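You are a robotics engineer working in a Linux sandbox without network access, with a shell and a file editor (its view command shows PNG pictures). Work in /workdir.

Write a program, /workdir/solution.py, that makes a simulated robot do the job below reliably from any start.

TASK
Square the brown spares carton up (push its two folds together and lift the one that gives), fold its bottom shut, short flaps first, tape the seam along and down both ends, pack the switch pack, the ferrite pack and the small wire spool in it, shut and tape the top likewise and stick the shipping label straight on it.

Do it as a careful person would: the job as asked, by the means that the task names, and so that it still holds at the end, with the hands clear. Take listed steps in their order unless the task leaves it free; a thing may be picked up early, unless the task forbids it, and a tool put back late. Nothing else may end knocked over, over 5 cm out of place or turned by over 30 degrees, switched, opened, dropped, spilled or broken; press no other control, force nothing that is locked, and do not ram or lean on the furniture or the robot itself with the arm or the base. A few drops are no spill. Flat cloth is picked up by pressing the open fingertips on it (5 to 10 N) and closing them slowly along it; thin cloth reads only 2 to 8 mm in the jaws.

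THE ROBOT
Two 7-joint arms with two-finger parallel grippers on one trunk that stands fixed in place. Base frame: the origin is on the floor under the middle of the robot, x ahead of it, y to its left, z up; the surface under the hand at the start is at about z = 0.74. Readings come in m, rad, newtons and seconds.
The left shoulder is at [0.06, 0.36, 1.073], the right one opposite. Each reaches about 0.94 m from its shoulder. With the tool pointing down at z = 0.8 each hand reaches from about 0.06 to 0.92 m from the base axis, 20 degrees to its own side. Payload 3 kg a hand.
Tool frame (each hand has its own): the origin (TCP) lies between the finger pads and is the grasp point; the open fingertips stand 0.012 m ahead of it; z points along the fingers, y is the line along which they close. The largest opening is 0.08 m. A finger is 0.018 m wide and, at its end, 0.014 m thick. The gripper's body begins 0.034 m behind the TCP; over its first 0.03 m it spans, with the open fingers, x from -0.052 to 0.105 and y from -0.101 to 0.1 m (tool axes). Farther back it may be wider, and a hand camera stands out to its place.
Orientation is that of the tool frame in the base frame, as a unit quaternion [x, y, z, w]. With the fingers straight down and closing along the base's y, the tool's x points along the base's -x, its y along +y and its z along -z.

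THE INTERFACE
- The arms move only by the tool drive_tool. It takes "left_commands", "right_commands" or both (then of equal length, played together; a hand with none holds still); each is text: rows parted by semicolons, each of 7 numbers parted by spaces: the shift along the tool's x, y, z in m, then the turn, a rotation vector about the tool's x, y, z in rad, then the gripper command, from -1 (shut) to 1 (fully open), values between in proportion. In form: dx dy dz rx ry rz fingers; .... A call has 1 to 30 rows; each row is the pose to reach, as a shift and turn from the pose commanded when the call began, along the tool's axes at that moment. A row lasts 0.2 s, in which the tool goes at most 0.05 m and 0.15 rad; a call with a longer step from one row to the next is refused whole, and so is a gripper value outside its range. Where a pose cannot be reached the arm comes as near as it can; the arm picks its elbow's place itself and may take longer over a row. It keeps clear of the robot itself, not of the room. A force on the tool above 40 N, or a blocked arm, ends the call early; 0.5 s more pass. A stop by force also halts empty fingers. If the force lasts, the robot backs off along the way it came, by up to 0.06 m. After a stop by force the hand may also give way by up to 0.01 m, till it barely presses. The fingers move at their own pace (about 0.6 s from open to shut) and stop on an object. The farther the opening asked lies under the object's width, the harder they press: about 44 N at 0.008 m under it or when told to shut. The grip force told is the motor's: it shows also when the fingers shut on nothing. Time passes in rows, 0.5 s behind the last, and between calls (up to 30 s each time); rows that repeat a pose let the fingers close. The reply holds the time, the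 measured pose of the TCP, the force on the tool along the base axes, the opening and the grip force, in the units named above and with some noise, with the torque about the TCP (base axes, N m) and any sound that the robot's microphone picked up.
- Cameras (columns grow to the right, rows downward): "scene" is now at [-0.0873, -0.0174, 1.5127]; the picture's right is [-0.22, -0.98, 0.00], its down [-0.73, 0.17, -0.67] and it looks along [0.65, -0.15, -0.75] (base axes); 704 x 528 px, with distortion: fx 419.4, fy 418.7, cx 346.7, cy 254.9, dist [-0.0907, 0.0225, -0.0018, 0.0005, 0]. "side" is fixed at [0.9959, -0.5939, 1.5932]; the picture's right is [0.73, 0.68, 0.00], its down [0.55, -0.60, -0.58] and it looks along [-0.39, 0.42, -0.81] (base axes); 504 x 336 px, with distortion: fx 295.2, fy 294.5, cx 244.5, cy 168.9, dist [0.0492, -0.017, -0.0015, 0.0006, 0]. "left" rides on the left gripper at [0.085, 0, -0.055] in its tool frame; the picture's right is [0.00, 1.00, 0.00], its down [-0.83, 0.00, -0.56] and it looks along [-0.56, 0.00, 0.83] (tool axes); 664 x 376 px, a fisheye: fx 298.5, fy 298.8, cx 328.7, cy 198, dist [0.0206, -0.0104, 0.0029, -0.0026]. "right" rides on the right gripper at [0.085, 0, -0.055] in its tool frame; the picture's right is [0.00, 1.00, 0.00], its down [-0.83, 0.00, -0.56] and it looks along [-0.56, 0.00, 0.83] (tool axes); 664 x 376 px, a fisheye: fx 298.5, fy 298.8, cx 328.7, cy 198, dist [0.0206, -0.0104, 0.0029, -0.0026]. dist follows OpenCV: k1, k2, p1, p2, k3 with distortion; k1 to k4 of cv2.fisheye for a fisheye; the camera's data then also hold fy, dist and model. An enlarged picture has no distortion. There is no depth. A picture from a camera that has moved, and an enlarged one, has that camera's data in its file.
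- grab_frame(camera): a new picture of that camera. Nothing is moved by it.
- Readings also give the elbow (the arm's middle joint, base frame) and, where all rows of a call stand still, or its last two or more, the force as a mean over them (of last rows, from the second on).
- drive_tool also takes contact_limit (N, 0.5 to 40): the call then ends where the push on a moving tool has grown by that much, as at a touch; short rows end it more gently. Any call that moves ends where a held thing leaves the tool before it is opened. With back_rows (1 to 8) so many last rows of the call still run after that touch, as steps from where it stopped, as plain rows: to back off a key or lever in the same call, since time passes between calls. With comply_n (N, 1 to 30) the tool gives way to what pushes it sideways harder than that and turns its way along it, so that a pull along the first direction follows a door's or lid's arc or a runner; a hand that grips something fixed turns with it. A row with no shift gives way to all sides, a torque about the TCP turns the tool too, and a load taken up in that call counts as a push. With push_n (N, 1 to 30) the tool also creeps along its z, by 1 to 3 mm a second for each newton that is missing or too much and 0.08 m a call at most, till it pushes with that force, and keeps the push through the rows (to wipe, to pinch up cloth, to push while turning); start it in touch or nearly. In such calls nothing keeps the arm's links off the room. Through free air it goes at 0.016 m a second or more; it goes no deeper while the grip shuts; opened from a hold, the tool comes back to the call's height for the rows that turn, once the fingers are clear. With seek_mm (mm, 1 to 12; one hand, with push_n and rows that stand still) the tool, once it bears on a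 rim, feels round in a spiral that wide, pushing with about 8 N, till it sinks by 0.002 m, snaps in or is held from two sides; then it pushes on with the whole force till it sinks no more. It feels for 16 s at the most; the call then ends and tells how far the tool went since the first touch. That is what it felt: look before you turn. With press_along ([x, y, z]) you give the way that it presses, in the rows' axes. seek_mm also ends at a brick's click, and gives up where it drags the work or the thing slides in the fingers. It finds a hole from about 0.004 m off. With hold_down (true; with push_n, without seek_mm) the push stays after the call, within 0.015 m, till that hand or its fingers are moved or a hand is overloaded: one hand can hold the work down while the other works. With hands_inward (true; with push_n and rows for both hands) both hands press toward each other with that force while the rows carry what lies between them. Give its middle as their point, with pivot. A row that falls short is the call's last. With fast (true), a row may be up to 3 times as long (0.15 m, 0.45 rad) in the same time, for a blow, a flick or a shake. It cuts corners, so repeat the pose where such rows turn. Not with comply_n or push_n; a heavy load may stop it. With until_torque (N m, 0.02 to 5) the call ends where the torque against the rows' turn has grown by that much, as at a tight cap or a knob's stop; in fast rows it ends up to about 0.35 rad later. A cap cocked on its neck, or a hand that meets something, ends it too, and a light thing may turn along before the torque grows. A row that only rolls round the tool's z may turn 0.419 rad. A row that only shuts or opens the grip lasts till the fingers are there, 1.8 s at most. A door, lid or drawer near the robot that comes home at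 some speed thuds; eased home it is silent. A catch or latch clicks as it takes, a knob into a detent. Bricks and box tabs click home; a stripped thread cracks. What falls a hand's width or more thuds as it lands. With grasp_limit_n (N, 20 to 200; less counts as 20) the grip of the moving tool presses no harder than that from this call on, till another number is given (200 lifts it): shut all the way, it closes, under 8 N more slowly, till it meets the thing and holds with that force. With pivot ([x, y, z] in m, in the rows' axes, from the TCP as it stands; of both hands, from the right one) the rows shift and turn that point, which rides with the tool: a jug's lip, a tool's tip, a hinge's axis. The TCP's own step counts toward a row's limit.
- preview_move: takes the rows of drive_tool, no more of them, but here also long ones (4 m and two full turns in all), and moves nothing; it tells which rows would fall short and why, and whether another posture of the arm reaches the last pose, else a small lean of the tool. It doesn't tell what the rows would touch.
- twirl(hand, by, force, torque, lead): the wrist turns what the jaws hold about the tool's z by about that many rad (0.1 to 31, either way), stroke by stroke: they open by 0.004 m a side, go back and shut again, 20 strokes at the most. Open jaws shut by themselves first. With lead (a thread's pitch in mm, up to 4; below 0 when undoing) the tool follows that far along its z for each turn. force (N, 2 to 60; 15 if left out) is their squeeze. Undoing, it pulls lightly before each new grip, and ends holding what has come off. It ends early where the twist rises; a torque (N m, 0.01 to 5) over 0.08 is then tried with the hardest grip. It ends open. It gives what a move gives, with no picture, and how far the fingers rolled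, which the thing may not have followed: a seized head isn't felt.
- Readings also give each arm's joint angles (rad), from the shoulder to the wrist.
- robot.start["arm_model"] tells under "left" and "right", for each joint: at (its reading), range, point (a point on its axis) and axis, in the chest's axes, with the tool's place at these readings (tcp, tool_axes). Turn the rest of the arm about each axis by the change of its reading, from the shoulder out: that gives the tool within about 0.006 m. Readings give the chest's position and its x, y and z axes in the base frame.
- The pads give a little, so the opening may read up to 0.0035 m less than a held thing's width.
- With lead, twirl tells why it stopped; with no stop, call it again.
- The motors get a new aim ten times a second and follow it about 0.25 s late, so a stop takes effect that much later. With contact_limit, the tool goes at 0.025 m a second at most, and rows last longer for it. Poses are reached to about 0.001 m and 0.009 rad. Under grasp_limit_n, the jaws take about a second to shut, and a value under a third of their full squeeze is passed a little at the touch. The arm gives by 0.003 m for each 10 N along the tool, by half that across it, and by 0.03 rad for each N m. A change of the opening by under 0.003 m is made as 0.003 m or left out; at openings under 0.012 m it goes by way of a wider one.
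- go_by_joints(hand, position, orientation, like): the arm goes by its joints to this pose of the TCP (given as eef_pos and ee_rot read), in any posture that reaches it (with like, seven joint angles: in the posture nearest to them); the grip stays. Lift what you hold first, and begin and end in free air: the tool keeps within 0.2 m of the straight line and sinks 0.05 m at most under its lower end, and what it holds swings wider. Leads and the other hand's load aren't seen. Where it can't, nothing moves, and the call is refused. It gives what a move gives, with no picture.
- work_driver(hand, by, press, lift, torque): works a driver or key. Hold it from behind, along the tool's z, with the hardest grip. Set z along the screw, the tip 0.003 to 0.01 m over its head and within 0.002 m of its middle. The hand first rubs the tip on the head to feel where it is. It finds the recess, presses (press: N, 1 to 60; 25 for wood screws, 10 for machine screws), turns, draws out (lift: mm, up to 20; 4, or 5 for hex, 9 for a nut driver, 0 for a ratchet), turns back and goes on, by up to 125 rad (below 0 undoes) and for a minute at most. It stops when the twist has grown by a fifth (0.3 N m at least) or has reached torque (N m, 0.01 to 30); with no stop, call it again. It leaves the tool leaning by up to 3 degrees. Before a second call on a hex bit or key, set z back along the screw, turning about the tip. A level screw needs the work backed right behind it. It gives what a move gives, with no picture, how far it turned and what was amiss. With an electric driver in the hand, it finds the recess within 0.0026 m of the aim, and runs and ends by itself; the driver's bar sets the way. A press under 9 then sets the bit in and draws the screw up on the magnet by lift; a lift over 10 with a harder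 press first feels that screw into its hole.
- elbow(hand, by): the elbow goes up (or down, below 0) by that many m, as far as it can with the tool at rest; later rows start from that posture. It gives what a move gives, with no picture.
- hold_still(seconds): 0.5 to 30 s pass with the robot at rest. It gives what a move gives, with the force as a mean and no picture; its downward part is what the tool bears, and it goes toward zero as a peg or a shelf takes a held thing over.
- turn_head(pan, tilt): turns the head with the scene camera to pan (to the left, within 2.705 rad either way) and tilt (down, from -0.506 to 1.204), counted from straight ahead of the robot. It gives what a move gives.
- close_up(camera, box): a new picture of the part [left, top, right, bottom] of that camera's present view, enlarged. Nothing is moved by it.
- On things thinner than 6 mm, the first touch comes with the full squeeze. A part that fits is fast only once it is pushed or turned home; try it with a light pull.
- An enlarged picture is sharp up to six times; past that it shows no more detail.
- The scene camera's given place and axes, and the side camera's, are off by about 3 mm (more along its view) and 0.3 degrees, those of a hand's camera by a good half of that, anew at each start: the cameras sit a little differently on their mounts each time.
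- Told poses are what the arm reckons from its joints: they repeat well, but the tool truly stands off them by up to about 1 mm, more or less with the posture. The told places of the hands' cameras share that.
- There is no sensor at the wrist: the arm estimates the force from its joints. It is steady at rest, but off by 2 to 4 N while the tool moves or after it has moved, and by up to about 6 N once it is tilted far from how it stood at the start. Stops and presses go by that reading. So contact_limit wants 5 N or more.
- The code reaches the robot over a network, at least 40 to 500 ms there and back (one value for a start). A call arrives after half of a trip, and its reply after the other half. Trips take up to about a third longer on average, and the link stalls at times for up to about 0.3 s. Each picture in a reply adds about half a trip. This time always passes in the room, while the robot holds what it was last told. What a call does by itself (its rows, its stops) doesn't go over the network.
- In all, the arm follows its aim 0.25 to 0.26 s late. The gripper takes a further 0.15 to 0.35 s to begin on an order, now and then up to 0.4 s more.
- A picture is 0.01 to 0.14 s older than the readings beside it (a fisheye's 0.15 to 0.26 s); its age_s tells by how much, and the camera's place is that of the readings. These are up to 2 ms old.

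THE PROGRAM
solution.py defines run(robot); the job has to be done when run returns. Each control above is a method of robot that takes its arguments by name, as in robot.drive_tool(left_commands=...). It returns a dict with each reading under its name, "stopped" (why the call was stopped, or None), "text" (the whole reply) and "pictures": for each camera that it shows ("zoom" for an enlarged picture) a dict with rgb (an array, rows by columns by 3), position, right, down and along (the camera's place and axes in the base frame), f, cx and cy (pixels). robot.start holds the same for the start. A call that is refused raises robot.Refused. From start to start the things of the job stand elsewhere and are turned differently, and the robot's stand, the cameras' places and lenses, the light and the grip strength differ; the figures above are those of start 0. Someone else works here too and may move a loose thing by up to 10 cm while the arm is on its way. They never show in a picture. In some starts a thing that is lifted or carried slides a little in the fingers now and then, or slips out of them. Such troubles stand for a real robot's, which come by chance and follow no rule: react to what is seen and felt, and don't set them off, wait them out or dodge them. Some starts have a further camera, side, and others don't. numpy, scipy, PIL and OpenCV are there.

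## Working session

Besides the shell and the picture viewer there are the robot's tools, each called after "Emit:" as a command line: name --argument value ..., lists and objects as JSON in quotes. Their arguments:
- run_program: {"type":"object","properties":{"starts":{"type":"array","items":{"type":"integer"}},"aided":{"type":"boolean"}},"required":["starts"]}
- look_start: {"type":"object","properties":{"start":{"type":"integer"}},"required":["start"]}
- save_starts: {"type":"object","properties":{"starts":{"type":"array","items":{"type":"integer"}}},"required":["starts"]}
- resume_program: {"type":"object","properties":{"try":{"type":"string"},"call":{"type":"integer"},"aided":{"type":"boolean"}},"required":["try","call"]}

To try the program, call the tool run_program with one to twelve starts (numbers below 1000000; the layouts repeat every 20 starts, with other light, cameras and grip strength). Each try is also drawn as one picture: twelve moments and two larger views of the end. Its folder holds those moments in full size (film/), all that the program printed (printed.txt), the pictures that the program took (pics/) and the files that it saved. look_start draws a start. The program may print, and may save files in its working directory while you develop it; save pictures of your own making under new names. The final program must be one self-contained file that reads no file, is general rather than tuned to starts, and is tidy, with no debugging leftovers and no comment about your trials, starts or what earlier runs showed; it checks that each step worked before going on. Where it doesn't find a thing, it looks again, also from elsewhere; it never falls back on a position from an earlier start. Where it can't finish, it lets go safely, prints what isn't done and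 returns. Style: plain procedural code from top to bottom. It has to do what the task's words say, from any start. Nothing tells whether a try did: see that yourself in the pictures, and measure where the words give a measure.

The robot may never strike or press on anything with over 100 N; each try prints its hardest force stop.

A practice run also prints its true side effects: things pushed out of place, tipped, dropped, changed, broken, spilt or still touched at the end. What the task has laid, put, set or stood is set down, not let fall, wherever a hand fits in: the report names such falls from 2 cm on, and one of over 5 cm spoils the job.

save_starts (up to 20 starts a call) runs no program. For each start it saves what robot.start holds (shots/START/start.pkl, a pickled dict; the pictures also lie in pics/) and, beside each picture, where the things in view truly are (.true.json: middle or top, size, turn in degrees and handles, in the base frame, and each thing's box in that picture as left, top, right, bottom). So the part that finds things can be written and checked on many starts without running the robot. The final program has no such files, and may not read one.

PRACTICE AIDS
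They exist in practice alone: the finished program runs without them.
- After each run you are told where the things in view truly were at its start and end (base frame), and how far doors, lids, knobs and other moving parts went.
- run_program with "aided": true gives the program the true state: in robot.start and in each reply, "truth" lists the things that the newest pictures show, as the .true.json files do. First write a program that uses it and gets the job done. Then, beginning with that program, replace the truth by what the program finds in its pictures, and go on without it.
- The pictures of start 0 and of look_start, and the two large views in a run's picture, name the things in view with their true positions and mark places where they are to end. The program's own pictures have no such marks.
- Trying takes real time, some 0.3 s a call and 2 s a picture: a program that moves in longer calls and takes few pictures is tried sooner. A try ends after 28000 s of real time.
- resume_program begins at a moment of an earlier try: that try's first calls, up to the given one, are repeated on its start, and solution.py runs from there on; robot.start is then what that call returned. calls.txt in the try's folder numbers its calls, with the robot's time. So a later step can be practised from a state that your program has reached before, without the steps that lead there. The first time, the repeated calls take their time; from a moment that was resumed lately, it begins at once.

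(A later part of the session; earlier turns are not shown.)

```bash
cd /workdir && cat dev/p3_job.py
```

```text
# ---------------------------------------------------------------- setting the carton up

def fingertip_at(point, normal, axes, half_span=0.0):
    """The pose in which the nearest edge of the fingertips touches a surface at the point."""
    into = axes.T @ -normal
    return point - axes @ vec(0.008 * np.tanh(4 * into[0]), half_span * np.tanh(4 * into[1]), 0.012), axes


def on_flap(out, angle, radius, along=0.0):
    """A point on the outer face of an upper flap (0 degrees: upright, 90: shut) and the face's normal."""
    s, c = sincos(angle)
    if abs(out[0]) > 0.5:
        hinge = (box['rim'] - 0.004) * Z + out * HALF_LENGTH + along * Y
    else:
        hinge = box['rim'] * Z + out * HALF_WIDTH + along * X
    normal = c * out + s * Z
    return hinge + radius * (c * Z - s * out) + SKIN * normal, normal


def together(pose_for, *values):
    return {hand: [pose_for(hand, *np.atleast_1d(v)) for v in values] for hand in HANDS}


def joined(*goals):
    return {hand: sum((way[hand] for way in goals), []) for hand in goals[0]}


def survey():
    """Finds the carton and the tape gun, and picks a place for the work within the carton's own patch of table."""
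    box.update(foot=vec(0.57, -0.15, TABLE), axes=np.eye(3), top=0.02, flaps=[0] * 4)
    room['back'] = 0.75
    clear_away(*HANDS)
    put_box(find('carton', lying_carton, BROWN, vec(0.57, -0.15, 0, 2), 0.32, range(-36, 37, 6)))
    x, y = box['foot'][:2]
    near = np.clip(0.54, x - 0.07, x + 0.035)
    turn = np.interp(near, [0.485, 0.53, 0.57, 0.6], [24, 21, 12, 3])
    room.update(back=x + 0.275, start=vec(x, y), station=dict(foot=vec(near - 0.012, max(y - 0.07, -0.27), TABLE), axes=rot(Z, turn)))
    room['tape gun'] = find('tape gun', *THINGS['tape gun'], vec(x + 0.04, y - 0.38, 0), 0.22, range(-48, 49, 8))


def slide(hand, top, axes, opening, by):
    """Draws a thing over the table with the fingertips on its top."""
    pose = top + 0.012 * Z, axes
    bring({hand: [up(pose, 0.08), pose, shifted(pose, by)]}, {hand: opening})
    move(hand, up(pose, 0.012), step=0.02)
    move(hand, up(pose, -0.01), contact_limit=5)
    move(hand, shifted(aim(hand), by), step=0.006, push_n=8)
    move(hand, up(aim(hand), 0.1))


def open_up():
    """Opens the flat carton, first drawing it off the tape gun's roll where a hand would not fit between them."""
    see_lying(2, 0.01)
    roll = vec(*room['tape gun'][:2], TABLE) + rot(Z, room['tape gun'][2]) @ vec(0.037, 0.009, 0)
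    gap = -0.314 - (roll - box['foot']) @ box['axes'][:, 1]
    if gap < 0.045:
        hand = 'left' if box['foot'][1] > -0.08 else 'right'
        clear_away(OTHER[hand])
        slide(hand, on_box(0, -0.075, 0.0105), box['axes'] @ lean(SIDE[hand] * Y), 0.2, box['axes'][:, 1] * (0.052 - gap))
        see_lying(2, 0.01)
    push_folds()
    see_lying(39, 10)


def push_folds():
    """Pushes the flat carton's two folds together and lifts the right one, which gives."""
    def edge(hand, y, z, degrees):
        axes = lean(SIDE[hand] * Y, degrees)
        return placed((vec(0, y, z) - axes @ vec(-0.0088, 0, 0.012), axes))

    def beside(hand, height):
        return edge(hand, 0.121, 0.004 + height, 6) if hand == 'left' else edge(hand, -0.271, 0.008 + height, 4)

    def at(hand, angle):
        s, c = sincos(angle)
        if hand == 'left':
            return edge(hand, 0.101 + np.interp(angle, [12, 40], [0, 0.007]) + max(0, 0.034 - 0.068 * c / max(s, 0.1)), 0.004, 6)
        return edge(hand, -0.101 - 0.15 * c - np.interp(angle, [12, 40], [0, 0.006]), 0.003 + 0.15 * s, 4)

    bring(joined(together(beside, 0.07, 0), together(at, 2, 45, 93)), {'left': -1, 'right': -1})
    go(together(beside, 0), step=0.015)
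    go(together(at, 2), step=0.004)
    play(together(at, *np.arange(3, 31, 1.5), *range(33, 94, 3), *range(88, 54, -5)))
    box['top'] = 0.15
    move('right', shifted(aim('right'), box['axes'] @ vec(0, -0.05, 0)), step=0.02)
    go({'left': [up(aim('left'), 0.2)], 'right': [up(aim('right'), 0.15)]})


def flap_pinch(hand, outward, shear, leaning):
    """The pose that holds the hand's own long flap, spread by outward, of the carton standing at that shear."""
    side = SIDE[hand]
    (s, c), (ss, cs) = sincos(outward), sincos(shear)
    point = vec(side * (HALF_WIDTH * cs - 0.085), side * (HALF_WIDTH * ss + 0.058 * s), HIGH_RIM + 0.058 * c)
    return placed((point, rot(X, -side * outward) @ lean(-side * X, leaning)))


def stand_up():
    """Takes the opened carton by its upper long flap and stands it on its top flaps."""
    shear, axes = box['shear'], box['axes']
    s, c = sincos(shear)
    pinch = on_box(-0.0455 - 0.057, 0.085 - 0.15 * c, 0.005 + 0.15 * s)
    box.update(room['station'], rim=HIGH_RIM)

    def way(leaning):
        pitched = [axes @ rot(Y, pitch - 90) @ lean(Y, leaning) for pitch in (45, 35, 60)]
        standing = flap_pinch('left', 0, shear, leaning)
        return [(pinch + axes @ vec(-0.05, 0.03, 0.10), pitched[0]), (pinch + axes @ vec(-0.05, 0, 0.005), pitched[1]),
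                (pinch, pitched[1]), (pinch + vec(0.02, 0, 0.08), pitched[1]),
                (pinch + vec(0.07, 0.03, 0.20), rot(Z, -30) @ pitched[2]), up(standing, 0.065), standing]

    clear_away('right')
    *taking, standing = way(*easiest(lambda leaning: {'left': way(leaning)}, [(0,), (15,), (30,)]))
    bring({'left': taking + [standing]}, {'left': 0.5})
    move('left', taking[1])
    move('left', taking[2], step=0.02)
    note('at flap')
    move('left', taking[3], grip=-1, step=0.012)
    note('lifted')
    move('left', *taking[4:], step=0.03)
    move('left', up(standing, 0.012), step=0.02)
    note('hanging')
    move('left', up(standing, -0.015), contact_limit=5)
    set_grips({'left': 0.3})
    move('left', up(standing, 0.07), step=0.02)
    box.update(top=HIGH_RIM + FLAP, flaps=[0] * 4)
    note('standing')


def square_up():
    """Holds both long flaps and bends the carton past square, so that it springs back square."""
    see_standing(doubt=(10, 5, 5, 5, 5))
    shear = box['shear']

    def parts(*leanings):
        def at(hand, outward, angle, away=0.0, lift=0.0):
            return up(back(flap_pinch(hand, outward, angle, leanings[hand == 'right']), away), lift)

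        return (together(at, (25, shear, 0, 0.065), (0, shear, 0, 0.065), (0, shear)),
                together(at, *[(a, shear + 0.4 * a) for a in (10, 20, 30, 40)], *[(40, t) for t in range(75, 138, 10)], (40, 137)),
                together(at, *[(40, t) for t in range(130, 89, -10)], (30, 90), (20, 90)),
                together(at, (20, 90, 0.05), (20, 90, 0.05, 0.05)))

    coming, bending, easing, leaving = parts(*easiest(lambda *c: joined(*parts(*c)), [(30, 15), (15, 15), (15, 30), (0, 30), (30, 0)]))
    bring(joined(coming, bending, easing, leaving), {'left': 0.4, 'right': 0.4})
    go(coming, step=0.02)
    set_grips({'left': -1, 'right': -1})
    note('pinched')
    go(bending, step=0.012)
    note('bent')
    go(easing, step=0.012)
    set_grips({'left': -0.3, 'right': -0.3})
    go(leaving, slack=0.1)
    note('squared')
    see_standing(doubt=(8, 5, 5, 10, 10), shear=90, flaps=[0, 0, -20, -20])


# ---------------------------------------------------------------- folding the flaps

def crease_short_flaps():
    """Pushes both short flaps shut at once, so that the carton stays put; they spring half way back."""
    def at(hand, angle, lift=0.0):
        side = SIDE[hand]
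        point, normal = on_flap(-side * X, angle, np.interp(angle, [0, 80], [0.062, 0.052]))
        return up(placed(fingertip_at(point, normal, lean(side * unit(vec(-1, 1, 0)), 35 if side > 0 else 8), 0.012)), lift)

    bring(together(at, (-15, 0.06), -15, 45, 90, (35, 0.06)), {'left': -1, 'right': -1})
    go(together(at, -15), step=0.02)
    play(together(at, *range(-10, 91, 5), 90))
    go(together(at, 75, 55, 35), step=0.015)
    go(together(at, (35, 0.06)))
    see_standing(flaps=[48, 48, *box['flaps'][2:]])


def holder(u, v, height, yaw=0):
    """The left hand's pose with its open fingertips on the shut flaps."""
    return placed(fingertip_at(vec(u, v, box['rim'] + SKIN + height), Z, rot(Z, yaw) @ lean(Y, 45)))


def fold_long_flaps():
    """Folds the long flaps over the short ones; the left hand ends holding both of them down."""
    def at(hand, angle, out=0.0, lift=0.0):
        side = SIDE[hand]
        radius = np.interp(angle, [-50, 45, 90], [0.066, 0.056, 0.03 if side > 0 else 0.04])
        pose = fingertip_at(*on_flap(side * Y, angle, radius, -0.04 * side), lean(side * Y, 45 if side > 0 else 35))
        return placed(shifted(pose, vec(0, side * out, lift)))

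    def astride(angle, lift=0.0):
        point = on_flap(Y, angle, np.interp(angle, [50, 90], [0.066, 0.0605]))[0]
        return holder(-0.045, point[1] - 0.016, point[2] - box['rim'] - SKIN + lift, 20)

    def on_short_flaps(height):
        axes = lean(-Y, 21, -X)
        return placed((vec(0.068, -0.042, box['rim'] - 0.002 + height) - axes @ vec(0, -0.03, 0.012), axes))

    wide = int(min(box['flaps'][2:])) - 12
    around = [placed((vec(0.04, -0.17, box['rim'] + 0.12), lean(-Y, 35))), at('right', wide, 0.03, 0.02), at('right', wide, 0.015)]
    bring({'left': [at('left', wide, 0.05, 0.09), at('left', wide), at('left', 20)] + [at('left', 85)] * 5 + [astride(90), holder(-0.04, 0.06, 0)],
           'right': [on_short_flaps(0.08)] + [on_short_flaps(0)] * 3 + [on_short_flaps(0.09)] + around[:2] + [at('right', 85)] * 2 + around[:1]},
          {'left': 1, 'right': 0.5})
    move('right', on_short_flaps(0.02), step=0.015)
    move('right', on_short_flaps(-0.002), step=0.01)
    note('short flaps held')
    move('left', at('left', wide, 0.03, 0.01), at('left', wide, 0.015), step=0.025)
    play({'left': [at('left', angle) for angle in np.linspace(wide, 85, 30)]})
    bear_down('left', 6)
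    note('left flap')
    move('right', on_short_flaps(0.09))
    move('right', *around, grip=0.6, step=0.03)
    play({'right': [at('right', angle) for angle in np.linspace(wide, 85, 30)]})
    bear_down('right', 10)
    note('right flap')
    move('left', *[at('left', angle) for angle in (75, 60, 45)], at('left', 40, 0, 0.01), astride(45, 0.01), step=0.015)
    play({'left': [astride(angle) for angle in np.linspace(45, 88, 16)]})
    bear_down('left', 9)
    move('right', up(aim('right'), 0.01), shifted(aim('right'), box['axes'] @ vec(0, -0.05, 0.10)))
    box['top'] = box['rim'] + 0.01
    note('taken over')
    see_standing(('right',), (3, 2, 2, 4, 4), flaps=[88] * 4)


# ---------------------------------------------------------------- taping

ROLLER = vec(0.1425, -0.051, -0.001)  # in the axes of the gun lying flat: x from handle to roller, z up
GUN_GRASP = vec(-0.048, -0.017, -0.0124), tool(-Z, Y)
END = HALF_LENGTH + SKIN + 0.012      # the roller's axis when it touches an end wall


def gun_at(u, height, tilt, v=0.0):
    """The hand's pose with the roller at that height over the rim; the handle leans toward the robot by tilt."""
    s, c = sincos(tilt)
    axes = np.stack([s * X - c * Z, c * X + s * Z, -Y], 1)
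    point, hand_axes = state['gun grasp']
    return placed((vec(u, v, box['rim'] + height) + axes @ (point - ROLLER), axes @ hand_axes))


def gun_lying():
    x, y, turn = room['tape gun']
    return vec(x, y, TABLE + 0.029) + rot(Z, turn) @ state['gun grasp'][0], rot(Z, turn) @ state['gun grasp'][1]


def feel_in(pose_at, normal, newtons):
    """Steps the roller against a surface till it presses that hard or is well in; gives how far it then stands off."""
    move('right', pose_at(0.009), step=0.01)
    free = force('right')
    for gap in np.arange(0.002, -0.0105, -0.002):
        move('right', pose_at(gap), step=0.005)
        note('feel %.3f %.1f' % (gap, (force('right') - free) @ normal), False)
        if (force('right') - free) @ normal > newtons:
            break
    return gap


def take_gun():
    state['gun grasp'] = GUN_GRASP
    grasp = gun_lying()
    upright = [gun_at(0.6 - box['foot'][0], 0.07, 0, -0.12), gun_at(END + 0.015, 0.04, -15)]
    bring({'right': [up(grasp, 0.12), grasp, up(grasp, 0.2)] + upright + [
        gun_at(END, -0.05, -15), gun_at(0.1, 0.014, -10), gun_at(0, 0.014, 0), gun_at(-0.095, 0.014, 30), gun_at(-END - 0.01, 0, 55),
        gun_at(-END - 0.01, -0.05, 55), gun_at(-END - 0.03, -0.05, 35), gun_at(-END - 0.03, 0.04, 30), gun_at(0.55 - box['foot'][0], 0.07, 0, -0.12),
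        up(grasp, 0.2), grasp]}, {'right': 0.3})
    see_near('tape gun', 'right')
    move('right', up(gun_lying(), 0.06))
    see_near('tape gun', 'right')
    grasp = gun_lying()
    move('right', up(grasp, 0.05), up(grasp, 0.01), step=0.02)
    move('right', grasp, contact_limit=12)
    set_grips({'right': -1}, grasp_limit_n=200)
    move('right', up(grasp, 0.03), step=0.01)
    move('right', up(grasp, 0.2), *upright, step=0.03)
    note('gun upright')
    see_gun_in_hand()


def lay_tape():
    """Sticks the tape on the far end wall, rolls it along the seam, presses it on the near wall and cuts it."""
    top, low = SKIN + 0.012, -0.05
    move('right', gun_at(END + 0.015, 0.02, -15))
    gap = feel_in(lambda g: gun_at(END + g, low, -15), box['axes'][:, 0], 5)
    move('right', gun_at(END + gap, -0.01, -15), gun_at(END + gap, top + 0.01, -15), gun_at(0.1, top + 0.014, -10), step=0.008)
    note('far wall', zoom=True)
    top += feel_in(lambda g: gun_at(0.1, top + g, -10), Z, 8)
    move('left', up(aim('left'), 0.015), step=0.008)
    move('left', holder(-0.04, 0.06, 0.015), holder(-0.04, 0.06, 0.002), step=0.015)
    bear_down('left', 9)
    move('right', gun_at(0, top, 0), gun_at(-0.095, top, 30), step=0.008)
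    note('along', zoom=True)
    move('right', gun_at(-0.108, top, 35), gun_at(-END - 0.004, 0.017, 45), gun_at(-END - 0.01, 0, 55), gun_at(-END - 0.01, low, 55), step=0.008)
    gap = feel_in(lambda g: gun_at(-END - g, low, 55), -box['axes'][:, 0], 4)
    state['heard'] = ''
    for tilt in (46, 42, 38, 34, 30):
        move('right', gun_at(-END - gap - 0.002, low, tilt), step=0.005)
        note('cut %d' % tilt, False)
        if 'snap' in state['heard']:
            break
    move('right', gun_at(-END - 0.03, low, tilt), step=0.008)
    move('right', gun_at(-END - 0.03, 0.04, 30), step=0.02)
    note('taped', zoom=True)


def put_gun_back():
    home = gun_lying()
    move('right', gun_at(0.55 - box['foot'][0], 0.07, 0, -0.12), up(home, 0.2), up(home, 0.02), step=0.04)
    move('right', home, step=0.005)
    set_grips({'right': 0.1})
    move('right', up(home, 0.15))
    move('left', up(aim('left'), 0.02), shifted(aim('left'), box['axes'] @ vec(0, 0.05, 0.1)))
    see_standing(doubt=(3, 2, 2, 4, 4), flaps=[90] * 4)


# ---------------------------------------------------------------- turning it over and packing

def turn_over():
    """Rolls the carton upright between the fingertips of both hands, with a new hold half way."""
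    def at(hand, angle, height, lift, gap):
        out = SIDE[hand] * Y
        axes = lean(out, 78.001 + 24 * angle / 180)
        edge = np.sign(-axes[:, 0] @ out) * 0.0088
        point = vec(-0.04, 0, height - TALL / 2) + out * (HALF_WIDTH + SKIN + gap) - axes @ vec(edge, 0, 0.012)
        point += edge * unit(axes[:, 0] - out * (axes[:, 0] @ out))
        s, c = sincos(angle)
        middle = (abs(s) * (HALF_LENGTH + SKIN) + abs(c) * TALL / 2 + lift) * Z
        return placed((rot(Y, angle) @ point + middle, rot(Y, angle) @ axes))

    high, low, squeeze = 0.15, 0.088, -0.003
    first = together(at, *[(angle, high, 0.015, squeeze) for angle in range(0, 91, 10)])
    second = together(at, *[(angle, low, 0.015, squeeze) for angle in range(90, 181, 10)])
    leaving = together(at, (180, low, 0, 0.01), (180, low, 0.03, 0.04), (180, low, 0.15, 0.06))
    bring(joined(together(at, (0, high, 0.1, 0.05), (0, high, 0, 0.04)), first, second, leaving), {'left': 1, 'right': 1})
    go(together(at, (0, high, 0, 0.04), (0, high, 0, 0.012)), step=0.03)
    go(together(at, (0, high, 0, squeeze)), step=0.005)
    note('squeezed')
    go(first, step=0.025)
    go(together(at, (90, high, -0.001, squeeze)), step=0.006)
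    go(together(at, (90, high, 0, 0.008), (90, low, 0, 0.008)), step=0.012)
    go(together(at, (90, low, 0, squeeze)), step=0.005)
    go(second, step=0.025)
    go(together(at, (180, low, -0.001, squeeze)), step=0.006)
    go(leaving, step=0.02)
    see_standing(rim=LOW_RIM, top=TALL, shear=180 - box['shear'], flaps=[0] * 4)


def spread_long_flaps():
    def at(hand, angle, lift=0.0):
        out = SIDE[hand] * Y
        point, normal = on_flap(out, -angle, 0.056)
        return up(placed(fingertip_at(point - 2 * SKIN * normal, -normal, lean(out, np.interp(angle, [0, 90], [22, 10])))), lift)

    bring(together(at, (-15, 0.08), -15, 45, 105, (55, 0.12)), {'left': -1, 'right': -1})
    go(together(at, -15), step=0.02)
    play(together(at, *range(-10, 106, 5), 105))
    go(together(at, 80, 55, (55, 0.12)), step=0.02)
    see_standing(flaps=[*box['flaps'][:2], -54, -54])


# Each thing's size, how deep it is gripped, its place along the carton and the hand's height there.
GOODS = {'switch pack': (vec(0.1, 0.052, 0.034), 0.010, 0.051, 0.068),
         'ferrite pack': (vec(0.09, 0.05, 0.032), 0.010, -0.056, 0.068),
         'small wire spool': (vec(0.054, 0.054, 0.032), 0.014, 0.051, 0.073)}


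def grasp_of(name, turn, leaning):
    (x, y, own), (size, depth) = room[name], GOODS[name][:2]
    return vec(x, y, TABLE + size[2] - depth + 0.012), lean(rot(Z, own + turn) @ X, leaning)


def pack(name):
    size, _, along, height = GOODS[name]
    x, y = room['start']
    room['shipping label'] = find('shipping label', *THINGS['shipping label'], vec(x + 0.1, y + 0.33, 0), 0.2, range(-45, 46, 15))
    room[name] = find(name, *THINGS[name], vec(x, y + 0.26, 0), 0.22, range(0, 180, 15) if 'pack' in name else (0,))
    label, facing = vec(*room['shipping label'][:2], TABLE), rot(Z, room['shipping label'][2])
    if 'spool' in name:
        room[name][2] = room['shipping label'][2]

    def inside(leaning):
        return placed((vec(along, 0, height + leaning / 3000), lean(-np.sign(along) * X, leaning)))

    def way(turn, leaning):
        grasp = grasp_of(name, turn, leaning)
        return [up(grasp, 0.12), grasp, up(grasp, 0.19), up(inside(leaning), 0.22 - height), inside(leaning)]

    options = itertools.product(HANDS, (0, 180), (0, 15) if along > 0 else (0,))
    hand, turn, leaning = min(options, key=lambda o: plan({o[0]: way(*o[1:])}, alone=True)[0] + 0.3 * (o[0] == 'right') + o[2] / 50)
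    clear_away(OTHER[hand])
    point, axes = grasp_of(name, turn, 0)
    palm = (point + np.outer(np.linspace(-0.1, 0.1, 21), axes[:, 1]) - label) @ facing
    over = max(palm[abs(palm[:, 1]) < 0.09, 0], default=-1) + 0.08
    opening = (size[1] + 0.016) / 0.04 - 1
    bring({hand: way(turn, leaning)}, {hand: opening})
    see_near(name, hand)
    if 0 < over and palm[:, 0].min() < 0.1:
        slide(hand, vec(*room[name][:2], TABLE + size[2]), grasp_of(name, turn, 0)[1], -0.6, -facing[:, 0] * (over + 0.01))
        room[name][:2] -= facing[:2, 0] * (over + 0.01)
        move(hand, up(grasp_of(name, turn, leaning), 0.12), grip=opening)
        see_near(name, hand)
    move(hand, up(grasp_of(name, turn, leaning), 0.05))
    see_near(name, hand)
    poses = way(turn, leaning)
    move(hand, up(poses[1], 0.04), poses[1], step=0.015)
    set_grips({hand: -1}, grasp_limit_n=20)
    note('gripped')
    move(hand, up(poses[1], 0.02), step=0.01)
    move(hand, *poses[2:4])
    move(hand, up(poses[4], 0.015), step=0.03)
    move(hand, poses[4], step=0.005)
    note('inside')
    set_grips({hand: opening})
    move(hand, poses[3])
    see_standing()


# ---------------------------------------------------------------- labelling

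def label_pinch(origin, axes, along, height, pitch):
    """The pose with the fingertips at that place of a label's own axes, pointing along it and down by pitch."""
    hand_axes = axes @ rot(Y, pitch - 90) @ lean(Y, state['label lean'])
    return origin + axes @ vec(along, 0, height) - 0.012 * hand_axes[:, 2], hand_axes


def on_feeder(*values):
    x, y, turn = room['shipping label']
    return label_pinch(vec(x, y, TABLE + 0.075), rot(Z, turn), *values)


def on_carton(*values):
    return label_pinch(on_box(0, 0.037, LOW_RIM + SKIN), box['axes'], *values)


def take_label():
    def way(leaning):
        state['label lean'] = leaning
        return {'left': [on_feeder(-0.06, 0.12, 50), on_feeder(-0.06, 0.009, 38), on_feeder(-0.033, 0.009, 38),
                         on_feeder(-0.024, 0.04, 45), on_feeder(-0.024, 0.14, 55), on_carton(-0.01, 0.12, 60),
                         on_carton(-0.02, 0.02, 60), on_carton(-0.07, 0.07, 60)]}

    clear_away(*HANDS)
    x, y = room['start']
    room['shipping label'] = find('shipping label', *THINGS['shipping label'], vec(x + 0.1, y + 0.33, 0), 0.2, range(-45, 46, 15))
    leaning, = easiest(way, [(0,), (-20,), (20,)])
    bring(way(leaning), {'left': 0})
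    see_near('shipping label', 'left')
    poses = way(leaning)['left']
    move('left', up(poses[1], 0.04), poses[1], step=0.03)
    move('left', poses[2], step=0.01)
    set_grips({'left': -1}, grasp_limit_n=20)
    note('label pinched')
    move('left', poses[3], up(poses[3], 0.03), step=0.008)
    move('left', *poses[4:6], step=0.03)
    note('label over carton')
```

```bash
cd /workdir && for f in dbg.py aided.py r1.py dry2.py vutil.py t28.py x4.py; do echo "=== $f"; cat dev/$f; done
```

```text
=== dbg.py


# ---- dev only: logging and resuming
import pickle, time
np.set_printoptions(precision=4, suppress=True, linewidth=170)
_print=print
def print(*a,**k):
    if D.get('dry'): return _print(*a,**k)
    with open('log.txt','a') as f: _print(*a,**k,file=f)
RESUME=None; D={'n':0,'log':{},'T':{}}
_call=call
def keep():
    D['log'][D['n']]=pickle.dumps(({k:v for k,v in state.items() if k not in('robot','reply')},room,box))
    if not D.get('dry'): pickle.dump(D['log'],open('states.pkl','wb'))
def call(name,**k):
    keep()
    r=_call(name,**k); D['n']+=1; keep()
    if name!='grab_frame': D['T']={}
    D['T'].update({t['name']:t for t in r.get('truth',[])})
    extra=[l[:250] for l in r['text'].split('\n') if l and not l.startswith(('clock','left_','right_','chest','head pan','stops so far')) and 'as much as was asked' not in l and 'joints allow' not in l]
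    if extra and name not in('grab_frame','close_up'): print('   >>#%d'%D['n'],extra)
    if not D.get('dry'): open('joints.txt','a').write(repr((D['n'],name,state['reply']['clock'],state['reply']['left_joint angles'],state['reply']['right_joint angles']))+'\n')
    return r
_plan=plan
def plan(goals,alone=False):
    r=_plan(goals,alone)
    if not alone:
        import inspect; who=inspect.stack()[2].function; e=inspect.stack()[1].function=='easiest'
        if not e: D.setdefault('costs',[]).append((who,r[0],sum(v is not None for v in r[1].values())))
        if r[0]>0.3 or e: print('  plan%s %s %.2f'%('?'*e,who,r[0]),'' if e else {h[0]:None if q is None else q.round(2) for h,q in r[1].items() if h in goals})
    return r
def note(tag,look=True,zoom=False):
    r=state['reply']; s=''
    if look and not D.get('dry'):
        g=call('grab_frame',camera='scene'); T={t['name']:t for t in g.get('truth',[])}; c=T.get('brown spares carton')
        s=str(c and (c['centre'],c['yaw'],c['tilt']))+' '+' '.join('%s=%.0f'%(''.join(w[0] for w in n[20:].replace(' flap','').split()),t['now']) for n,t in sorted(T.items()) if 'now' in t and 'carton' in n)
        if zoom: shot('side' if 'side' in D['cams'] else 'scene',on_box(0.05,0,box['rim']),60)
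    f=lambda h:'%s %s w%.4f'%(np.array(r[h+'_eef_pos']),np.array(r[h+'_ft_force']),r[h+'_width'])
    print('#%d %s t=%.0f L'%(D['n'],tag,r['clock']),f('left'),'R',f('right'),s)
def shot(cam,P,half):
    pic=call('grab_frame',camera=cam)['pictures'][cam]; u,v=proj(pic,P)[0]; H,W=pic['rgb'].shape[:2]
    return call('close_up',camera=cam,box=[int(max(0,u-half)),int(max(0,v-half)),int(min(W,u+half)),int(min(H,v+half))])
def begin(robot):
    state.update(robot=robot,reply=robot.start,heard='',load=0,limits=np.array(LIMITS))
    state['aim']={h:pose_of(h) for h in HANDS}; state['grip']={h:1 for h in HANDS}; D['cams']=['side']
    if RESUME:
        st=pickle.load(open('/workdir/runs/%s/states.pkl'%RESUME[0],'rb')); D['n']=RESUME[1]; D['log']={k:v for k,v in st.items() if k<=RESUME[1]}
        a,b,c=pickle.loads(st[RESUME[1]])
        if 'aim' in a: state.update(a); room.update(b); box.update(c)
        else: state['aim'],state['grip']=a,b; box.update(foot=c['c'],axes=c['B'],rim=c['rim'])
    else: D['cams']=list(robot.start['pictures'])
LIMITS=[[-2.86234, 2.86234], [-1.72788, 1.72788], [-2.86234, 2.86234], [0.10472, 3.03687], [-2.86234, 2.86234], [-0.57596, 3.12414], [-3.64774, 2.07694]]

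def true_values(shape):
    T=D['T']; C='brown spares carton'
    try:
        if shape is lying_carton: c=T[C]; return vec(*c['centre'][:2],c['yaw']+90,T[C+' left wall']['now'])
        if shape is standing_carton:
            w=T.get(C+' left wall') or T[C+' right wall']; sh=w['now']; c=T[C]; e='bottom' if box['rim']>0.1 else 'top'
            yaw=bearing(box['axes'][:,0]); yaw+=wrap(c['yaw']-yaw,180); s,k=sincos(sh if e=='bottom' else 180-sh)
            o=vec(*c['centre'])+rot(Z,yaw)@vec(0.075*k,0.075*s+SKIN,0)
            return vec(*o[:2],yaw,sh if e=='bottom' else 180-sh,*[T.get('%s %s %s flap'%(C,w,e),{}).get('now',np.nan) for w in (('left','right') if e=='bottom' else ('right','left'))+('back','front')])
        n=[n for n in THINGS if THINGS[n][0] is shape][0]; t=T['red '+n if 'gun' in n else n]
        return vec(*t['centre'][:2],t['yaw']+90*('label' in n))
    except KeyError: return None
def trace(shape,pictures,guess,values,match):
    n=([n for n in THINGS if THINGS[n][0] is shape] or [shape.__name__])[0]; t=true_values(shape); s=''
    if t is not None:
        e=values-t; e[:2]*=1000; e[2]=0 if 'spool' in n else wrap(e[2],180); s='ERR '+' '.join('%.1f'%v for v in e)
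    print('  see#%d %s %s q%.2f'%(D['n'],n,''.join(p['name'][0] for p in pictures),match),'(%.3f %.3f)'%tuple(values[:2]),' '.join('%.0f'%v for v in values[2:]),s)
    D.setdefault('looks',[]).append(dict(n=D['n'],name=n,cams=[p['name'] for p in pictures],pos=[p['position'] for p in pictures],guess=guess,values=values,match=match,truth=t,rim=box.get('rim'),T=D['T']))
    pickle.dump(D['looks'],open('looks.pkl','wb'))
=== aided.py


# ---- truth-based stand-ins for the vision (dev only)
def see_gun_in_hand():
    m=handle_tilt(call('grab_frame',camera='right')['pictures']['right']); print('  tilt',m)
    if m is not None:
        p,R=GUN_GRASP; state['gun grasp']=vec(p[0],p[1],0.0116+m[1]*np.cos(np.radians(m[0]))),R@rot(Y,-m[0])
def rays(pic,uv):
    uv=np.atleast_2d(np.asarray(uv,float)); x=(uv[:,0]-pic['cx'])/pic['f']; y=(uv[:,1]-pic['cy'])/pic.get('fy',pic['f']); d=pic.get('dist')
    if pic.get('model')=='fisheye':
        td=np.hypot(x,y)+1e-12; t=td.copy()
        for i in range(12): t=td/(1+d[0]*t**2+d[1]*t**4+d[2]*t**6+d[3]*t**8)
        c=np.stack([x/td*np.sin(t),y/td*np.sin(t),np.cos(t)],1)
    else:
        if d is not None:
            x0,y0=x,y
            for i in range(12):
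                r2=x*x+y*y; k=1+d[0]*r2+d[1]*r2**2+d[4]*r2**3
                x,y=(x0-2*d[2]*x*y-d[3]*(r2+2*x*x))/k,(y0-d[2]*(r2+2*y*y)-2*d[3]*x*y)/k
        c=np.stack([x,y,np.ones_like(x)],1); c/=np.linalg.norm(c,axis=1)[:,None]
    return c@np.array([pic['right'],pic['down'],pic['along']])
def handle_tilt(pic):
    im=cv2.blur(pic['rgb'].astype(float),(3,3)); red=(im[...,0]>1.45*im[...,1])&(im[...,0]>1.45*im[...,2])&(im[...,1]<1.25*im[...,2]+8)
    Ct=np.array([[0,1,0],[-0.8267,0,-0.5627],[-0.5627,0,0.8267]]); Cw=np.array([pic['right'],pic['down'],pic['along']]); pts=[]; c=int(pic['cx'])
    for v in range(70,270,6):
        if not red[v,c] or red[v,c:].all() or red[v,:c].all(): continue
        u1=c+np.argmin(red[v,c:]); u0=c-np.argmin(red[v,c::-1])
        if u1-u0<30: continue
        a,b=rays(pic,[(u0+0.5,v),(u1-0.5,v)])@Cw.T@Ct
        a,b=a/np.hypot(a[0],a[2]),b/np.hypot(b[0],b[2]); s=0.022/(b[1]-a[1]); pts.append(vec(0.085,0,-0.055)+s*(a+b)/2)
    if len(pts)<8: return None
    pts=np.array(pts); k,z0=np.polyfit(pts[:,0],pts[:,2],1)
    return np.round([-np.degrees(np.arctan(k)),z0,np.std(pts[:,2]-k*pts[:,0]-z0),pts[:,1].mean()],4)
def proj(pic,P):
    P=np.atleast_2d(P)-pic['position']
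    c=np.stack([P@pic['right'],P@pic['down'],P@pic['along']],-1)
    fx=pic['f']; fy=pic.get('fy',fx); d=pic.get('dist')
    if pic.get('model')=='fisheye':
        r=np.hypot(c[...,0],c[...,1])+1e-12; t=np.arctan2(r,c[...,2])
        td=t*(1+d[0]*t**2+d[1]*t**4+d[2]*t**6+d[3]*t**8)
        x,y=c[...,0]/r*td,c[...,1]/r*td
    else:
        x,y=c[...,0]/c[...,2],c[...,1]/c[...,2]
        if d is not None:
            r2=x*x+y*y; k=1+d[0]*r2+d[1]*r2**2+d[4]*r2**3
            x,y=x*k+2*d[2]*x*y+d[3]*(r2+2*x*x), y*k+d[2]*(r2+2*y*y)+2*d[3]*x*y
    return np.stack([pic['cx']+fx*x,pic['cy']+fy*y],-1)
=== r1.py


def S(f,*a):
    def g():
        print('== %s #%d'%(f.__name__,D['n'])); f(*a)
    return g
shut=[S(crease_short_flaps),S(fold_long_flaps),S(take_gun),S(lay_tape),S(put_gun_back)]
STEPS=[S(survey),S(open_up),S(stand_up),S(square_up),S(spread_long_flaps)]+shut+[S(turn_over),S(spread_long_flaps)]+[S(pack,n) for n in GOODS]+shut+[S(take_label)]
FIRST,LAST=0,99
def run(robot):
    begin(robot)
    try:
        for i,f in list(enumerate(STEPS))[FIRST:LAST]: print(i,end=' '); f()
        note('end')
    except Exception as e:
        import traceback; print(traceback.format_exc()[-700:]); _print('FAILED at step',i,repr(e)[:200]); note('fail')
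=== dry2.py
# kinematic dry run of the whole job over the saved layouts
import sys,pickle,numpy as np,json,glob,time,inspect
from util import starttruth
def load(files=('p1_motion.py','p2_vision.py','p3_job.py','aided.py','dbg.py','r1.py')):
    ns={}; exec('\n'.join(open('/workdir/dev/'+f).read() for f in files),ns); ns['D']['dry']=1; return ns
SKIP=('drive_tool','call','play','go','move','<lambda>','set_grips','bear_down','rise','bring','easiest')
def caller():
    f=sys._getframe(2); n=[]
    while f: n.append(f.f_code.co_name); f=f.f_back
    return [x for x in n if x not in SKIP][0][:9]+('/b' if 'bring' in n else '')
class Fake:
    def __init__(s,ns,i):
        s.ns=ns; s.start=pickle.load(open(f'/workdir/shots/{i}/start.pkl','rb')); s.t=0; s.log=[]; s.jumps=0
        s.q={h:np.array(s.start[h+'_joint angles'])[None] for h in ns['HANDS']}; s.cmd={h:s.pose(h) for h in s.q}
    def pose(s,h): T=s.ns['link_frames'](h,s.q[h])[0,7]; return T[:3,3],T[:3,:3]
    def reply(s):
        r={'text':'','stopped':None,'clock':s.t}
        for h in s.q:
            p,R=s.cmd[h]; r.update({h+'_eef_pos':list(p),h+'_ee_rot':list(s.ns['Rotation'].from_matrix(R).as_quat()),h+'_ft_force':[0,0,0],h+'_width':0.003,h+'_joint angles':list(s.q[h][0])})
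        return r
    def drive_tool(s,**k):
        ns=s.ns; rows={h:np.array([[float(v) for v in r.split()] for r in k[h+'_commands'].split(';')]) for h in s.q if h+'_commands' in k}; c0=dict(s.cmd); lim=ns['state']['limits']; who=caller()
        for r in rows.values():
            d=np.diff(np.r_[np.zeros((1,7)),r],axis=0); assert np.linalg.norm(d[:,:3],axis=1).max()<0.05,who
        for i in range(len(r)):
            for h,r in rows.items():
                p,R=c0[h]; prev=s.cmd[h][1]; s.cmd[h]=(p+R@r[i,:3],R@ns['Rotation'].from_rotvec(r[i,3:6]).as_matrix())
                assert np.linalg.norm(ns['turn_between'](prev,s.cmd[h][1]))<0.15,who
                q0=s.q[h]; s.q[h],e=ns['reach'](h,s.q[h],s.cmd[h],4); m=np.minimum(s.q[h]-lim[:,0],lim[:,1]-s.q[h])[0]; m[3]=min(m[3],s.q[h][0,3]-0.6)
                a,b=[ns['arm_balls'](x,s.q[x])[0] for x in s.q]; B=ns['BALLS'][:,4]; gap=(np.linalg.norm(a[:,None]-b,axis=-1)-B-B[:,None]).min()
                L=abs(ns['BALLS'][:,0]-3.5)<2; rg=(ns['room_gap']((a if h=='left' else b)[L])-B[L]).min()
                s.log.append((who,h,m.min(),m.argmin()+1,e[0],gap,rg,abs(s.q[h]-q0).max()))
        s.t+=0.2*len(r)+0.9; return s.reply()
    def go_by_joints(s,hand,position,orientation,like):
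        s.cmd[hand]=(np.array(position),s.ns['Rotation'].from_quat(orientation).as_matrix()); s.q[hand]=s.ns['reach'](hand,np.array(like)[None],s.cmd[hand],8)[0]; s.t+=4; s.jumps+=1; return s.reply()
    def hold_still(s,**k): return s.reply()
    turn_head=hold_still
def one(i,verbose=False,last=99):
    ns=load(); f=Fake(ns,i); T=starttruth(i); vec=ns['vec']; box,room=ns['box'],ns['room']
    if not verbose: ns['print']=lambda *a:0
    ns['note']=lambda *a,**k:0; ns['begin'](f); c=T['brown spares carton']
    T.setdefault('red tape gun',{'centre':[c['centre'][0]+0.03,c['centre'][1]-0.39,0.769],'yaw':0})
    def find(name,*a):
        if name=='carton': return vec(*c['centre'][:2],c['yaw']+90,2)
        t=T.get(name) or T['red '+name]; return vec(*t['centre'][:2],t['yaw']+90*('label' in name))
    def look_for(shape,colour,guess,*a,**k):
        g=np.array(guess,float)
        if shape is ns['standing_carton'] and g[3]<60: g[3]=42; g[0]+=0.012
        return g
    def feel(at,n,F): ns['move']('right',at(-0.003),step=0.005); f.t+=5; return -0.003
    sl=ns['slide']
    def slide(hand,top,axes,opening,by):
        sl(hand,top,axes,opening,by)
        if top[2]<0.76: box['foot']=box['foot']+by
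    ns.update(find=find,look_for=look_for,see_gun_in_hand=lambda:0,feel_in=feel,slide=slide)
    for step in ns['STEPS'][:last]: step()
    bad={}
    for who,h,m,j,e,gap,rg,dq in f.log:
        for on,key,v,fn in ((m<0.1,h[0]+str(j),m,min),(e>0.002,'miss'+h[0],e,max),(gap<0.025,'gap',gap,min),(rg<0.005,'room'+h[0],rg,min),(dq>0.55,'dq'+h[0],dq,max)):
            if on: k=who+':'+key; bad[k]=fn(bad.get(k,v),v)
    print(i,c['centre'][:2],'t=%.0f'%f.t,' '.join('%s=%.1f%s'%(w[:9],c,'*'*n) for w,c,n in ns['D']['costs'] if c>0.7 and w!='g'),'jumps',f.jumps,'\n    ',' '.join('%s=%.3f'%kv for kv in bad.items()),flush=True)
if __name__=='__main__':
    for i in sys.argv[1:]: one(int(i),len(sys.argv)==2)
=== vutil.py
import sys,json,time,pickle,glob,numpy as np,cv2
from util import loadpic,starttruth,sheet,proj
exec(open('/workdir/dev/p1_motion.py').read()+open('/workdir/dev/p2_vision.py').read())
np.set_printoptions(precision=4,suppress=True,linewidth=170)
def lp(f):
    p=loadpic(f); p['name']=f[:-4].split('_')[-1]; p['log']=np.log(cv2.GaussianBlur(p['rgb'].astype(np.float32),(0,0),0.7)+8); return p
def draw(p,slabs,crop=True,size=300):
    im=p['rgb'].copy(); _,P,n=outline(slabs,edge_marks(slabs),p['position']); m=proj(p,P); k=1
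    if crop:
        H,W=im.shape[:2]; lo=np.clip(m.min(0)-15,0,[W-20,H-20]).astype(int); hi=np.clip(m.max(0)+15,lo+20,[W,H]).astype(int); k=size/(hi-lo).max(); im=cv2.resize(im[lo[1]:hi[1],lo[0]:hi[0]],None,fx=k,fy=k,interpolation=cv2.INTER_CUBIC); m=(m-lo+0.5)*k-0.5
    for u,v in m: cv2.circle(im,(int(round(u)),int(round(v))),1,(0,255,0),-1)
    return im
=== t28.py
from vutil import *
exec(open('aided.py').read())
trace=lambda *a:0
for f in sorted(glob.glob('/workdir/runs/06[23]*/pics/*right.png'))+sorted(glob.glob('/workdir/runs/04[139]*/pics/*right.png'))[::3]:
    p=lp(f); m=handle_tilt(p)
    if m is None or abs(m[1]+0.022)>0.012 or m[2]>0.002: continue
    Ct=np.array([[0,1,0],[-0.8267,0,-0.5627],[-0.5627,0,0.8267]]); Cw=np.array([p['right'],p['down'],p['along']]); A=Cw.T@Ct
    pictures_of=lambda c:[p]; pose_of=lambda h:(p['position']-A@vec(0.085,0,-0.055),A); reading=lambda h,n:0.022
    try: t,e=see_handle(); print(f[14:25],f[-13:-4],'old %.1f %.4f'%(m[0],m[1]),'new %.1f'%t,e)
    except RuntimeError as e: print(f,m,e)
=== x4.py

def say(tag,f0=None):
    f=force('right')-(0 if f0 is None else f0); print(tag,(f@box['axes']).round(1)[[0,2]],state['heard'][7:],end='; '); state['heard']=''
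def wall_shot(): shot('scene',on_box(-0.11,0,box['rim']-0.02),45)
_p2=print
def print(*a,**k):
    if not str(a[0]).startswith('   >>'): _p2(*a,**k)
def run(robot):
    begin(robot); state['heard']=''
    try:
        top=SKIN+0.012-0.005; B=55; Z0=-0.016
        move('right', gun_at(-0.108, top, 35), gun_at(-END - 0.004, 0.017, 45), gun_at(-END - 0.009, 0, B), gun_at(-END - 0.009, Z0, B), step=0.008); say('round')
        f0=force('right')
        for g in (0,-0.002,-0.004,-0.006):
            move('right',gun_at(-END-g,Z0,B),step=0.005); say(g,f0)
            if (force('right')-f0)@box['axes'][:,0]<-5: break
        for z in np.arange(Z0-0.004,-0.061,-0.004):
            move('right',gun_at(-END-g,z,B),step=0.005); say('z%.3f'%z,f0)
            if np.linalg.norm(force('right')-f0)>14: break
        for B in (58,61,64):
            move('right',gun_at(-END-g,z,B),step=0.005,slack=0.02); say('B%d'%B,f0)
        for tilt in (55,50,46,43,40,37,34,30):
            move('right', gun_at(-END - g - 0.001, z, tilt), step=0.005); h=state['heard']; say(tilt,f0)
            if 'snap' in h: break
        move('right', gun_at(-END - 0.03, z, tilt), step=0.008); say('off')
        move('right', gun_at(-END - 0.04, z+0.02, tilt,-0.07), step=0.02); say('off'); wall_shot()
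    except Exception as e:
        import traceback; print(traceback.format_exc()[-700:]); _print('FAILED',repr(e)[:200]); note('fail')
```

```bash
cd /workdir && cat dev/util.py; cat dev/t23.py; cat dev/t21.py; cat dev/x3.py; cat dev/x2.py; ls runs | tail -20; cat tl.sh; cat dev/sheet.py
```

```text
import sys,json,glob,pickle
sys.path.insert(0,'/workdir/dev')
from lib0 import *
def loadpic(f):
    d=json.load(open(f[:-4]+'.json'))
    for k in ('position','right','down','along','dist'):
        if k in d: d[k]=np.array(d[k],float)
    d['rgb']=cv2.imread(f)[:,:,::-1].copy(); return d
def starttruth(i):
    T={}
    for f in glob.glob(f'/workdir/shots/{i}/pics/*.true.json'):
        for t in json.load(open(f))['things']: T[t['name']]=t
    return T
def ortho(pic,o,ex,ey,w,h,res):
    # picture of the plane through o; columns along ex, rows along ey
    u,v=np.meshgrid((np.arange(w)-w/2)*res,(np.arange(h)-h/2)*res)
    P=o+u[...,None]*ex+v[...,None]*ey
    m=proj(pic,P.reshape(-1,3)).reshape(h,w,2).astype(np.float32)
    return cv2.remap(pic['rgb'],m[...,0],m[...,1],cv2.INTER_LINEAR)
def sheet(ims,cols,out,scale=1):
    h=max(i.shape[0] for i in ims); w=max(i.shape[1] for i in ims)
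    rows=(len(ims)+cols-1)//cols
    I=np.zeros((rows*h,cols*w,3),np.uint8)
    for j,i in enumerate(ims): I[j//cols*h:j//cols*h+i.shape[0],j%cols*w:j%cols*w+i.shape[1]]=i
    if scale!=1: I=cv2.resize(I,None,fx=scale,fy=scale,interpolation=cv2.INTER_AREA)
    cv2.imwrite(out,I[:,:,::-1])
from vutil import *
import re
def looks(name):
    for d in sorted(glob.glob('/workdir/runs/06[23]_*/')):
        try: L=pickle.load(open(d+'looks.pkl','rb'))
        except: continue
        P={}
        for f in glob.glob(d+'pics/*.json'):
            if 'true' in f: continue
            j=json.load(open(f)); P[f[:-5]+'.png']=np.array(j['position'])
        for l in L:
            if l['name']==name and l['truth'] is not None:
                c=[f for f,p in P.items() if l['cams'][0] in f and np.abs(p-l['pos'][0]).max()<1e-6]
                if len(c)==1: yield lp(c[0]),l['truth'],d[-12:]
if __name__=='__main__':
  data=list(looks('switch pack')); sh=THINGS['switch pack'][0]
  for col in (WHITE,vec(1.1,.12,-.9),vec(1.2,0.2,-0.8),BROWN):
    out=[]
    for p,t,d in data:
        v,q=fit(sh,col,[p],t+vec(.005,.005,2),vec(.02,.02,10)); e=(v-t); out.append('%s %.0f %.0f %.2f'%(p['name'][0],e[0]*1e3,e[1]*1e3,q))
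    print(col,' | '.join(out))
    out=[]
    for s in range(20):
        p=lp(glob.glob('/workdir/shots/%d/pics/*scene.png'%s)[0]); T={t['name']:t for t in json.load(open(glob.glob('/workdir/shots/%d/pics/*scene.true.json'%s)[0]))} if 0 else None
from vutil import *
def wall(f,foot,yaw,s,rim):
    p=loadpic(f); A=rot(Z,yaw); v,z=np.meshgrid(np.arange(-0.09,0.09,0.0004),np.arange(rim+0.02,rim-0.1,-0.0004))
    P=np.stack([np.full_like(v,s*0.1135),v*s,z],-1)@A.T+foot; m=np.float32(proj(p,P.reshape(-1,3))).reshape(*v.shape,2); im=cv2.remap(p['rgb'],m[...,0],m[...,1],cv2.INTER_CUBIC)
    im=np.clip(im*(130/im[80:250,60:400].mean()),0,255).astype(np.uint8)
    for k in range(0,300,25): im[k,:(20 if k%125==50 else 8)]=255; im[k,220:226]=255
    return im
if __name__=='__main__':
    a=sys.argv[1:]
    cv2.imwrite('/workdir/pics/a.png',np.hstack([wall(glob.glob('/workdir/runs/'+a[i])[0],vec(*eval(a[i+1])[:2],0.74),*eval(a[i+1])[2:]) for i in range(0,len(a),2)])[:,:,::-1])

def run(robot):
    begin(robot)
    try:
        clear_away(*HANDS); shot('scene',on_box(0,0,0.05),55); shot('side',on_box(0,0,0.05),45)
        for s in (-1,1):
            bring({'right':[placed((vec(s*0.13,0,0.15),lean(s*X,15)))]},{'right':1}); pictures_of('right')
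        take_label()
        def look(tag):
            note(tag,False); P=on_box(0,0.037,0.11); shot('side',P,28); t=call('grab_frame',camera='side')['truth']; t=[a for a in t if a['name']=='shipping label']
            if t: print('   ',(vec(*t[0]['centre'])-box['foot'])@box['axes'],wrap(t[0]['yaw']+90-bearing(box['axes'][:,0]),180),t[0]['tilt'],t[0]['foot_top_z'])
        look('over')
        move('left',on_carton(0.008,0.08,60),step=0.015); move('left',on_carton(0.008,0.072,60),step=0.004); look('touch')
        move('left',on_carton(-0.006,0.055,60),on_carton(-0.018,0.036,58),step=0.005); look('half')
        move('left',on_carton(-0.022,0.024,55),step=0.005); look('down')
        set_grips({'left':-0.5}); look('open')
        move('left',on_carton(-0.05,0.03,55),step=0.005); look('back')
        move('left',on_carton(-0.07,0.08,55),step=0.01); look('away')
    except Exception as e:
        import traceback; print(traceback.format_exc()[-700:]); _print('FAILED',repr(e)[:200]); note('fail')


def S(f,*a):
    def g():
        print('== %s #%d'%(f.__name__,D['n'])); f(*a)
    return g
def label_test():
    x,y=room['start']
    room['shipping label'] = find('shipping label', *THINGS['shipping label'], vec(x + 0.1, y + 0.33, 0), 0.2, range(-45, 46, 15))
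    L=lambda:(vec(*room['shipping label'][:2],TABLE+0.075),rot(Z,room['shipping label'][2]))
    def at(u,h,p,side):
        c,F=L(); ax=F@rot(Y,p-90)@lean(side*Y)
        return c+F@vec(u,0,h)-0.012*ax[:,2],ax
    way=lambda s:[at(-0.06,0.12,80,s),at(-0.07,0.04,35,s),at(-0.035,0,35,s),at(-0.02,0.06,60,s)]
    costs=[plan({'left':way(s)},alone=True)[0] for s in (1,-1)]; print(costs); s=(1,-1)[int(np.argmin(costs))]
    bring({'left':way(s)},{'left':-0.35}); see_near('shipping label','left')
    c,F=L(); bring({'right':[(c+vec(-0.05,-0.27,0.12),tool(unit(vec(0,1,-0.0)),X)@rot(Z,0))]}) if 0 else None
    move('left',at(-0.075,0.04,35,s),at(-0.065,0,35,s),step=0.03); move('left',at(-0.035,0,35,s),step=0.01)
    def look(tag):
        note(tag,False); P=aim('left')[0]+F@vec(0.04,0,0); shot('side',P,30); shot('scene',P,45); pictures_of('left'); print('   ',D['T'].get('shipping label'))
    look('at label'); set_grips({'left':-1},grasp_limit_n=20); look('pinched')
    move('left',at(-0.034,0.012,38,s),step=0.005); look('lift1')
    move('left',at(-0.026,0.035,45,s),step=0.005); look('lift2')
    move('left',at(-0.026,0.10,45,s),step=0.01); look('lift3')
    move('left',at(-0.026,0.13,70,s),step=0.01); look('p70')
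shut=[S(crease_short_flaps),S(fold_long_flaps),S(take_gun),S(lay_tape),S(put_gun_back)]
STEPS=[S(survey),S(open_up),S(stand_up),S(square_up),S(spread_long_flaps)]+shut+[S(turn_over),S(spread_long_flaps)]+[S(pack,n) for n in GOODS]+shut
FIRST,LAST=0,99
def run(robot):
    begin(robot)
    steps=[S(survey),S(label_test)] if abs(robot.start['left_eef_pos'][0]-0.5713)<1e-4 else STEPS
    try:
        for i,f in list(enumerate(steps))[FIRST:LAST]: print(i,end=' '); f()
        note('end')
    except Exception as e:
        import traceback; print(traceback.format_exc()[-700:]); _print('FAILED at step',i,repr(e)[:200]); note('fail')
057_start12
057_start2
057_start8
058_start8
059_start21
059_start32
060_start21
061_start0
061_start21
061_start32
061_start36
062_start21
062_start32
062_start36
063_start21
063_start32
063_start36
064_start36
065_start36
066_start36
#!/bin/bash
# tl.sh run n : tail of a dev log
grep -v "^  File\|^    [a-z~ ]\|^  ~\|^Trace" /workdir/runs/$1/log.txt | cut -c1-${3:-215} | tail -${2:-14}
from util import *
# usage: sheet.py glob cols scale
fs=[]
for g in sys.argv[3:]: fs+=sorted(glob.glob(g))
ims=[]
for f in fs:
    i=cv2.imread(f)[:,:,::-1].copy(); cv2.putText(i,os.path.basename(f)[:-4],(5,22),0,0.8,(255,255,0),2); ims.append(i)
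sheet(ims,int(sys.argv[1]),'/workdir/pics/a.png',float(sys.argv[2]))
```

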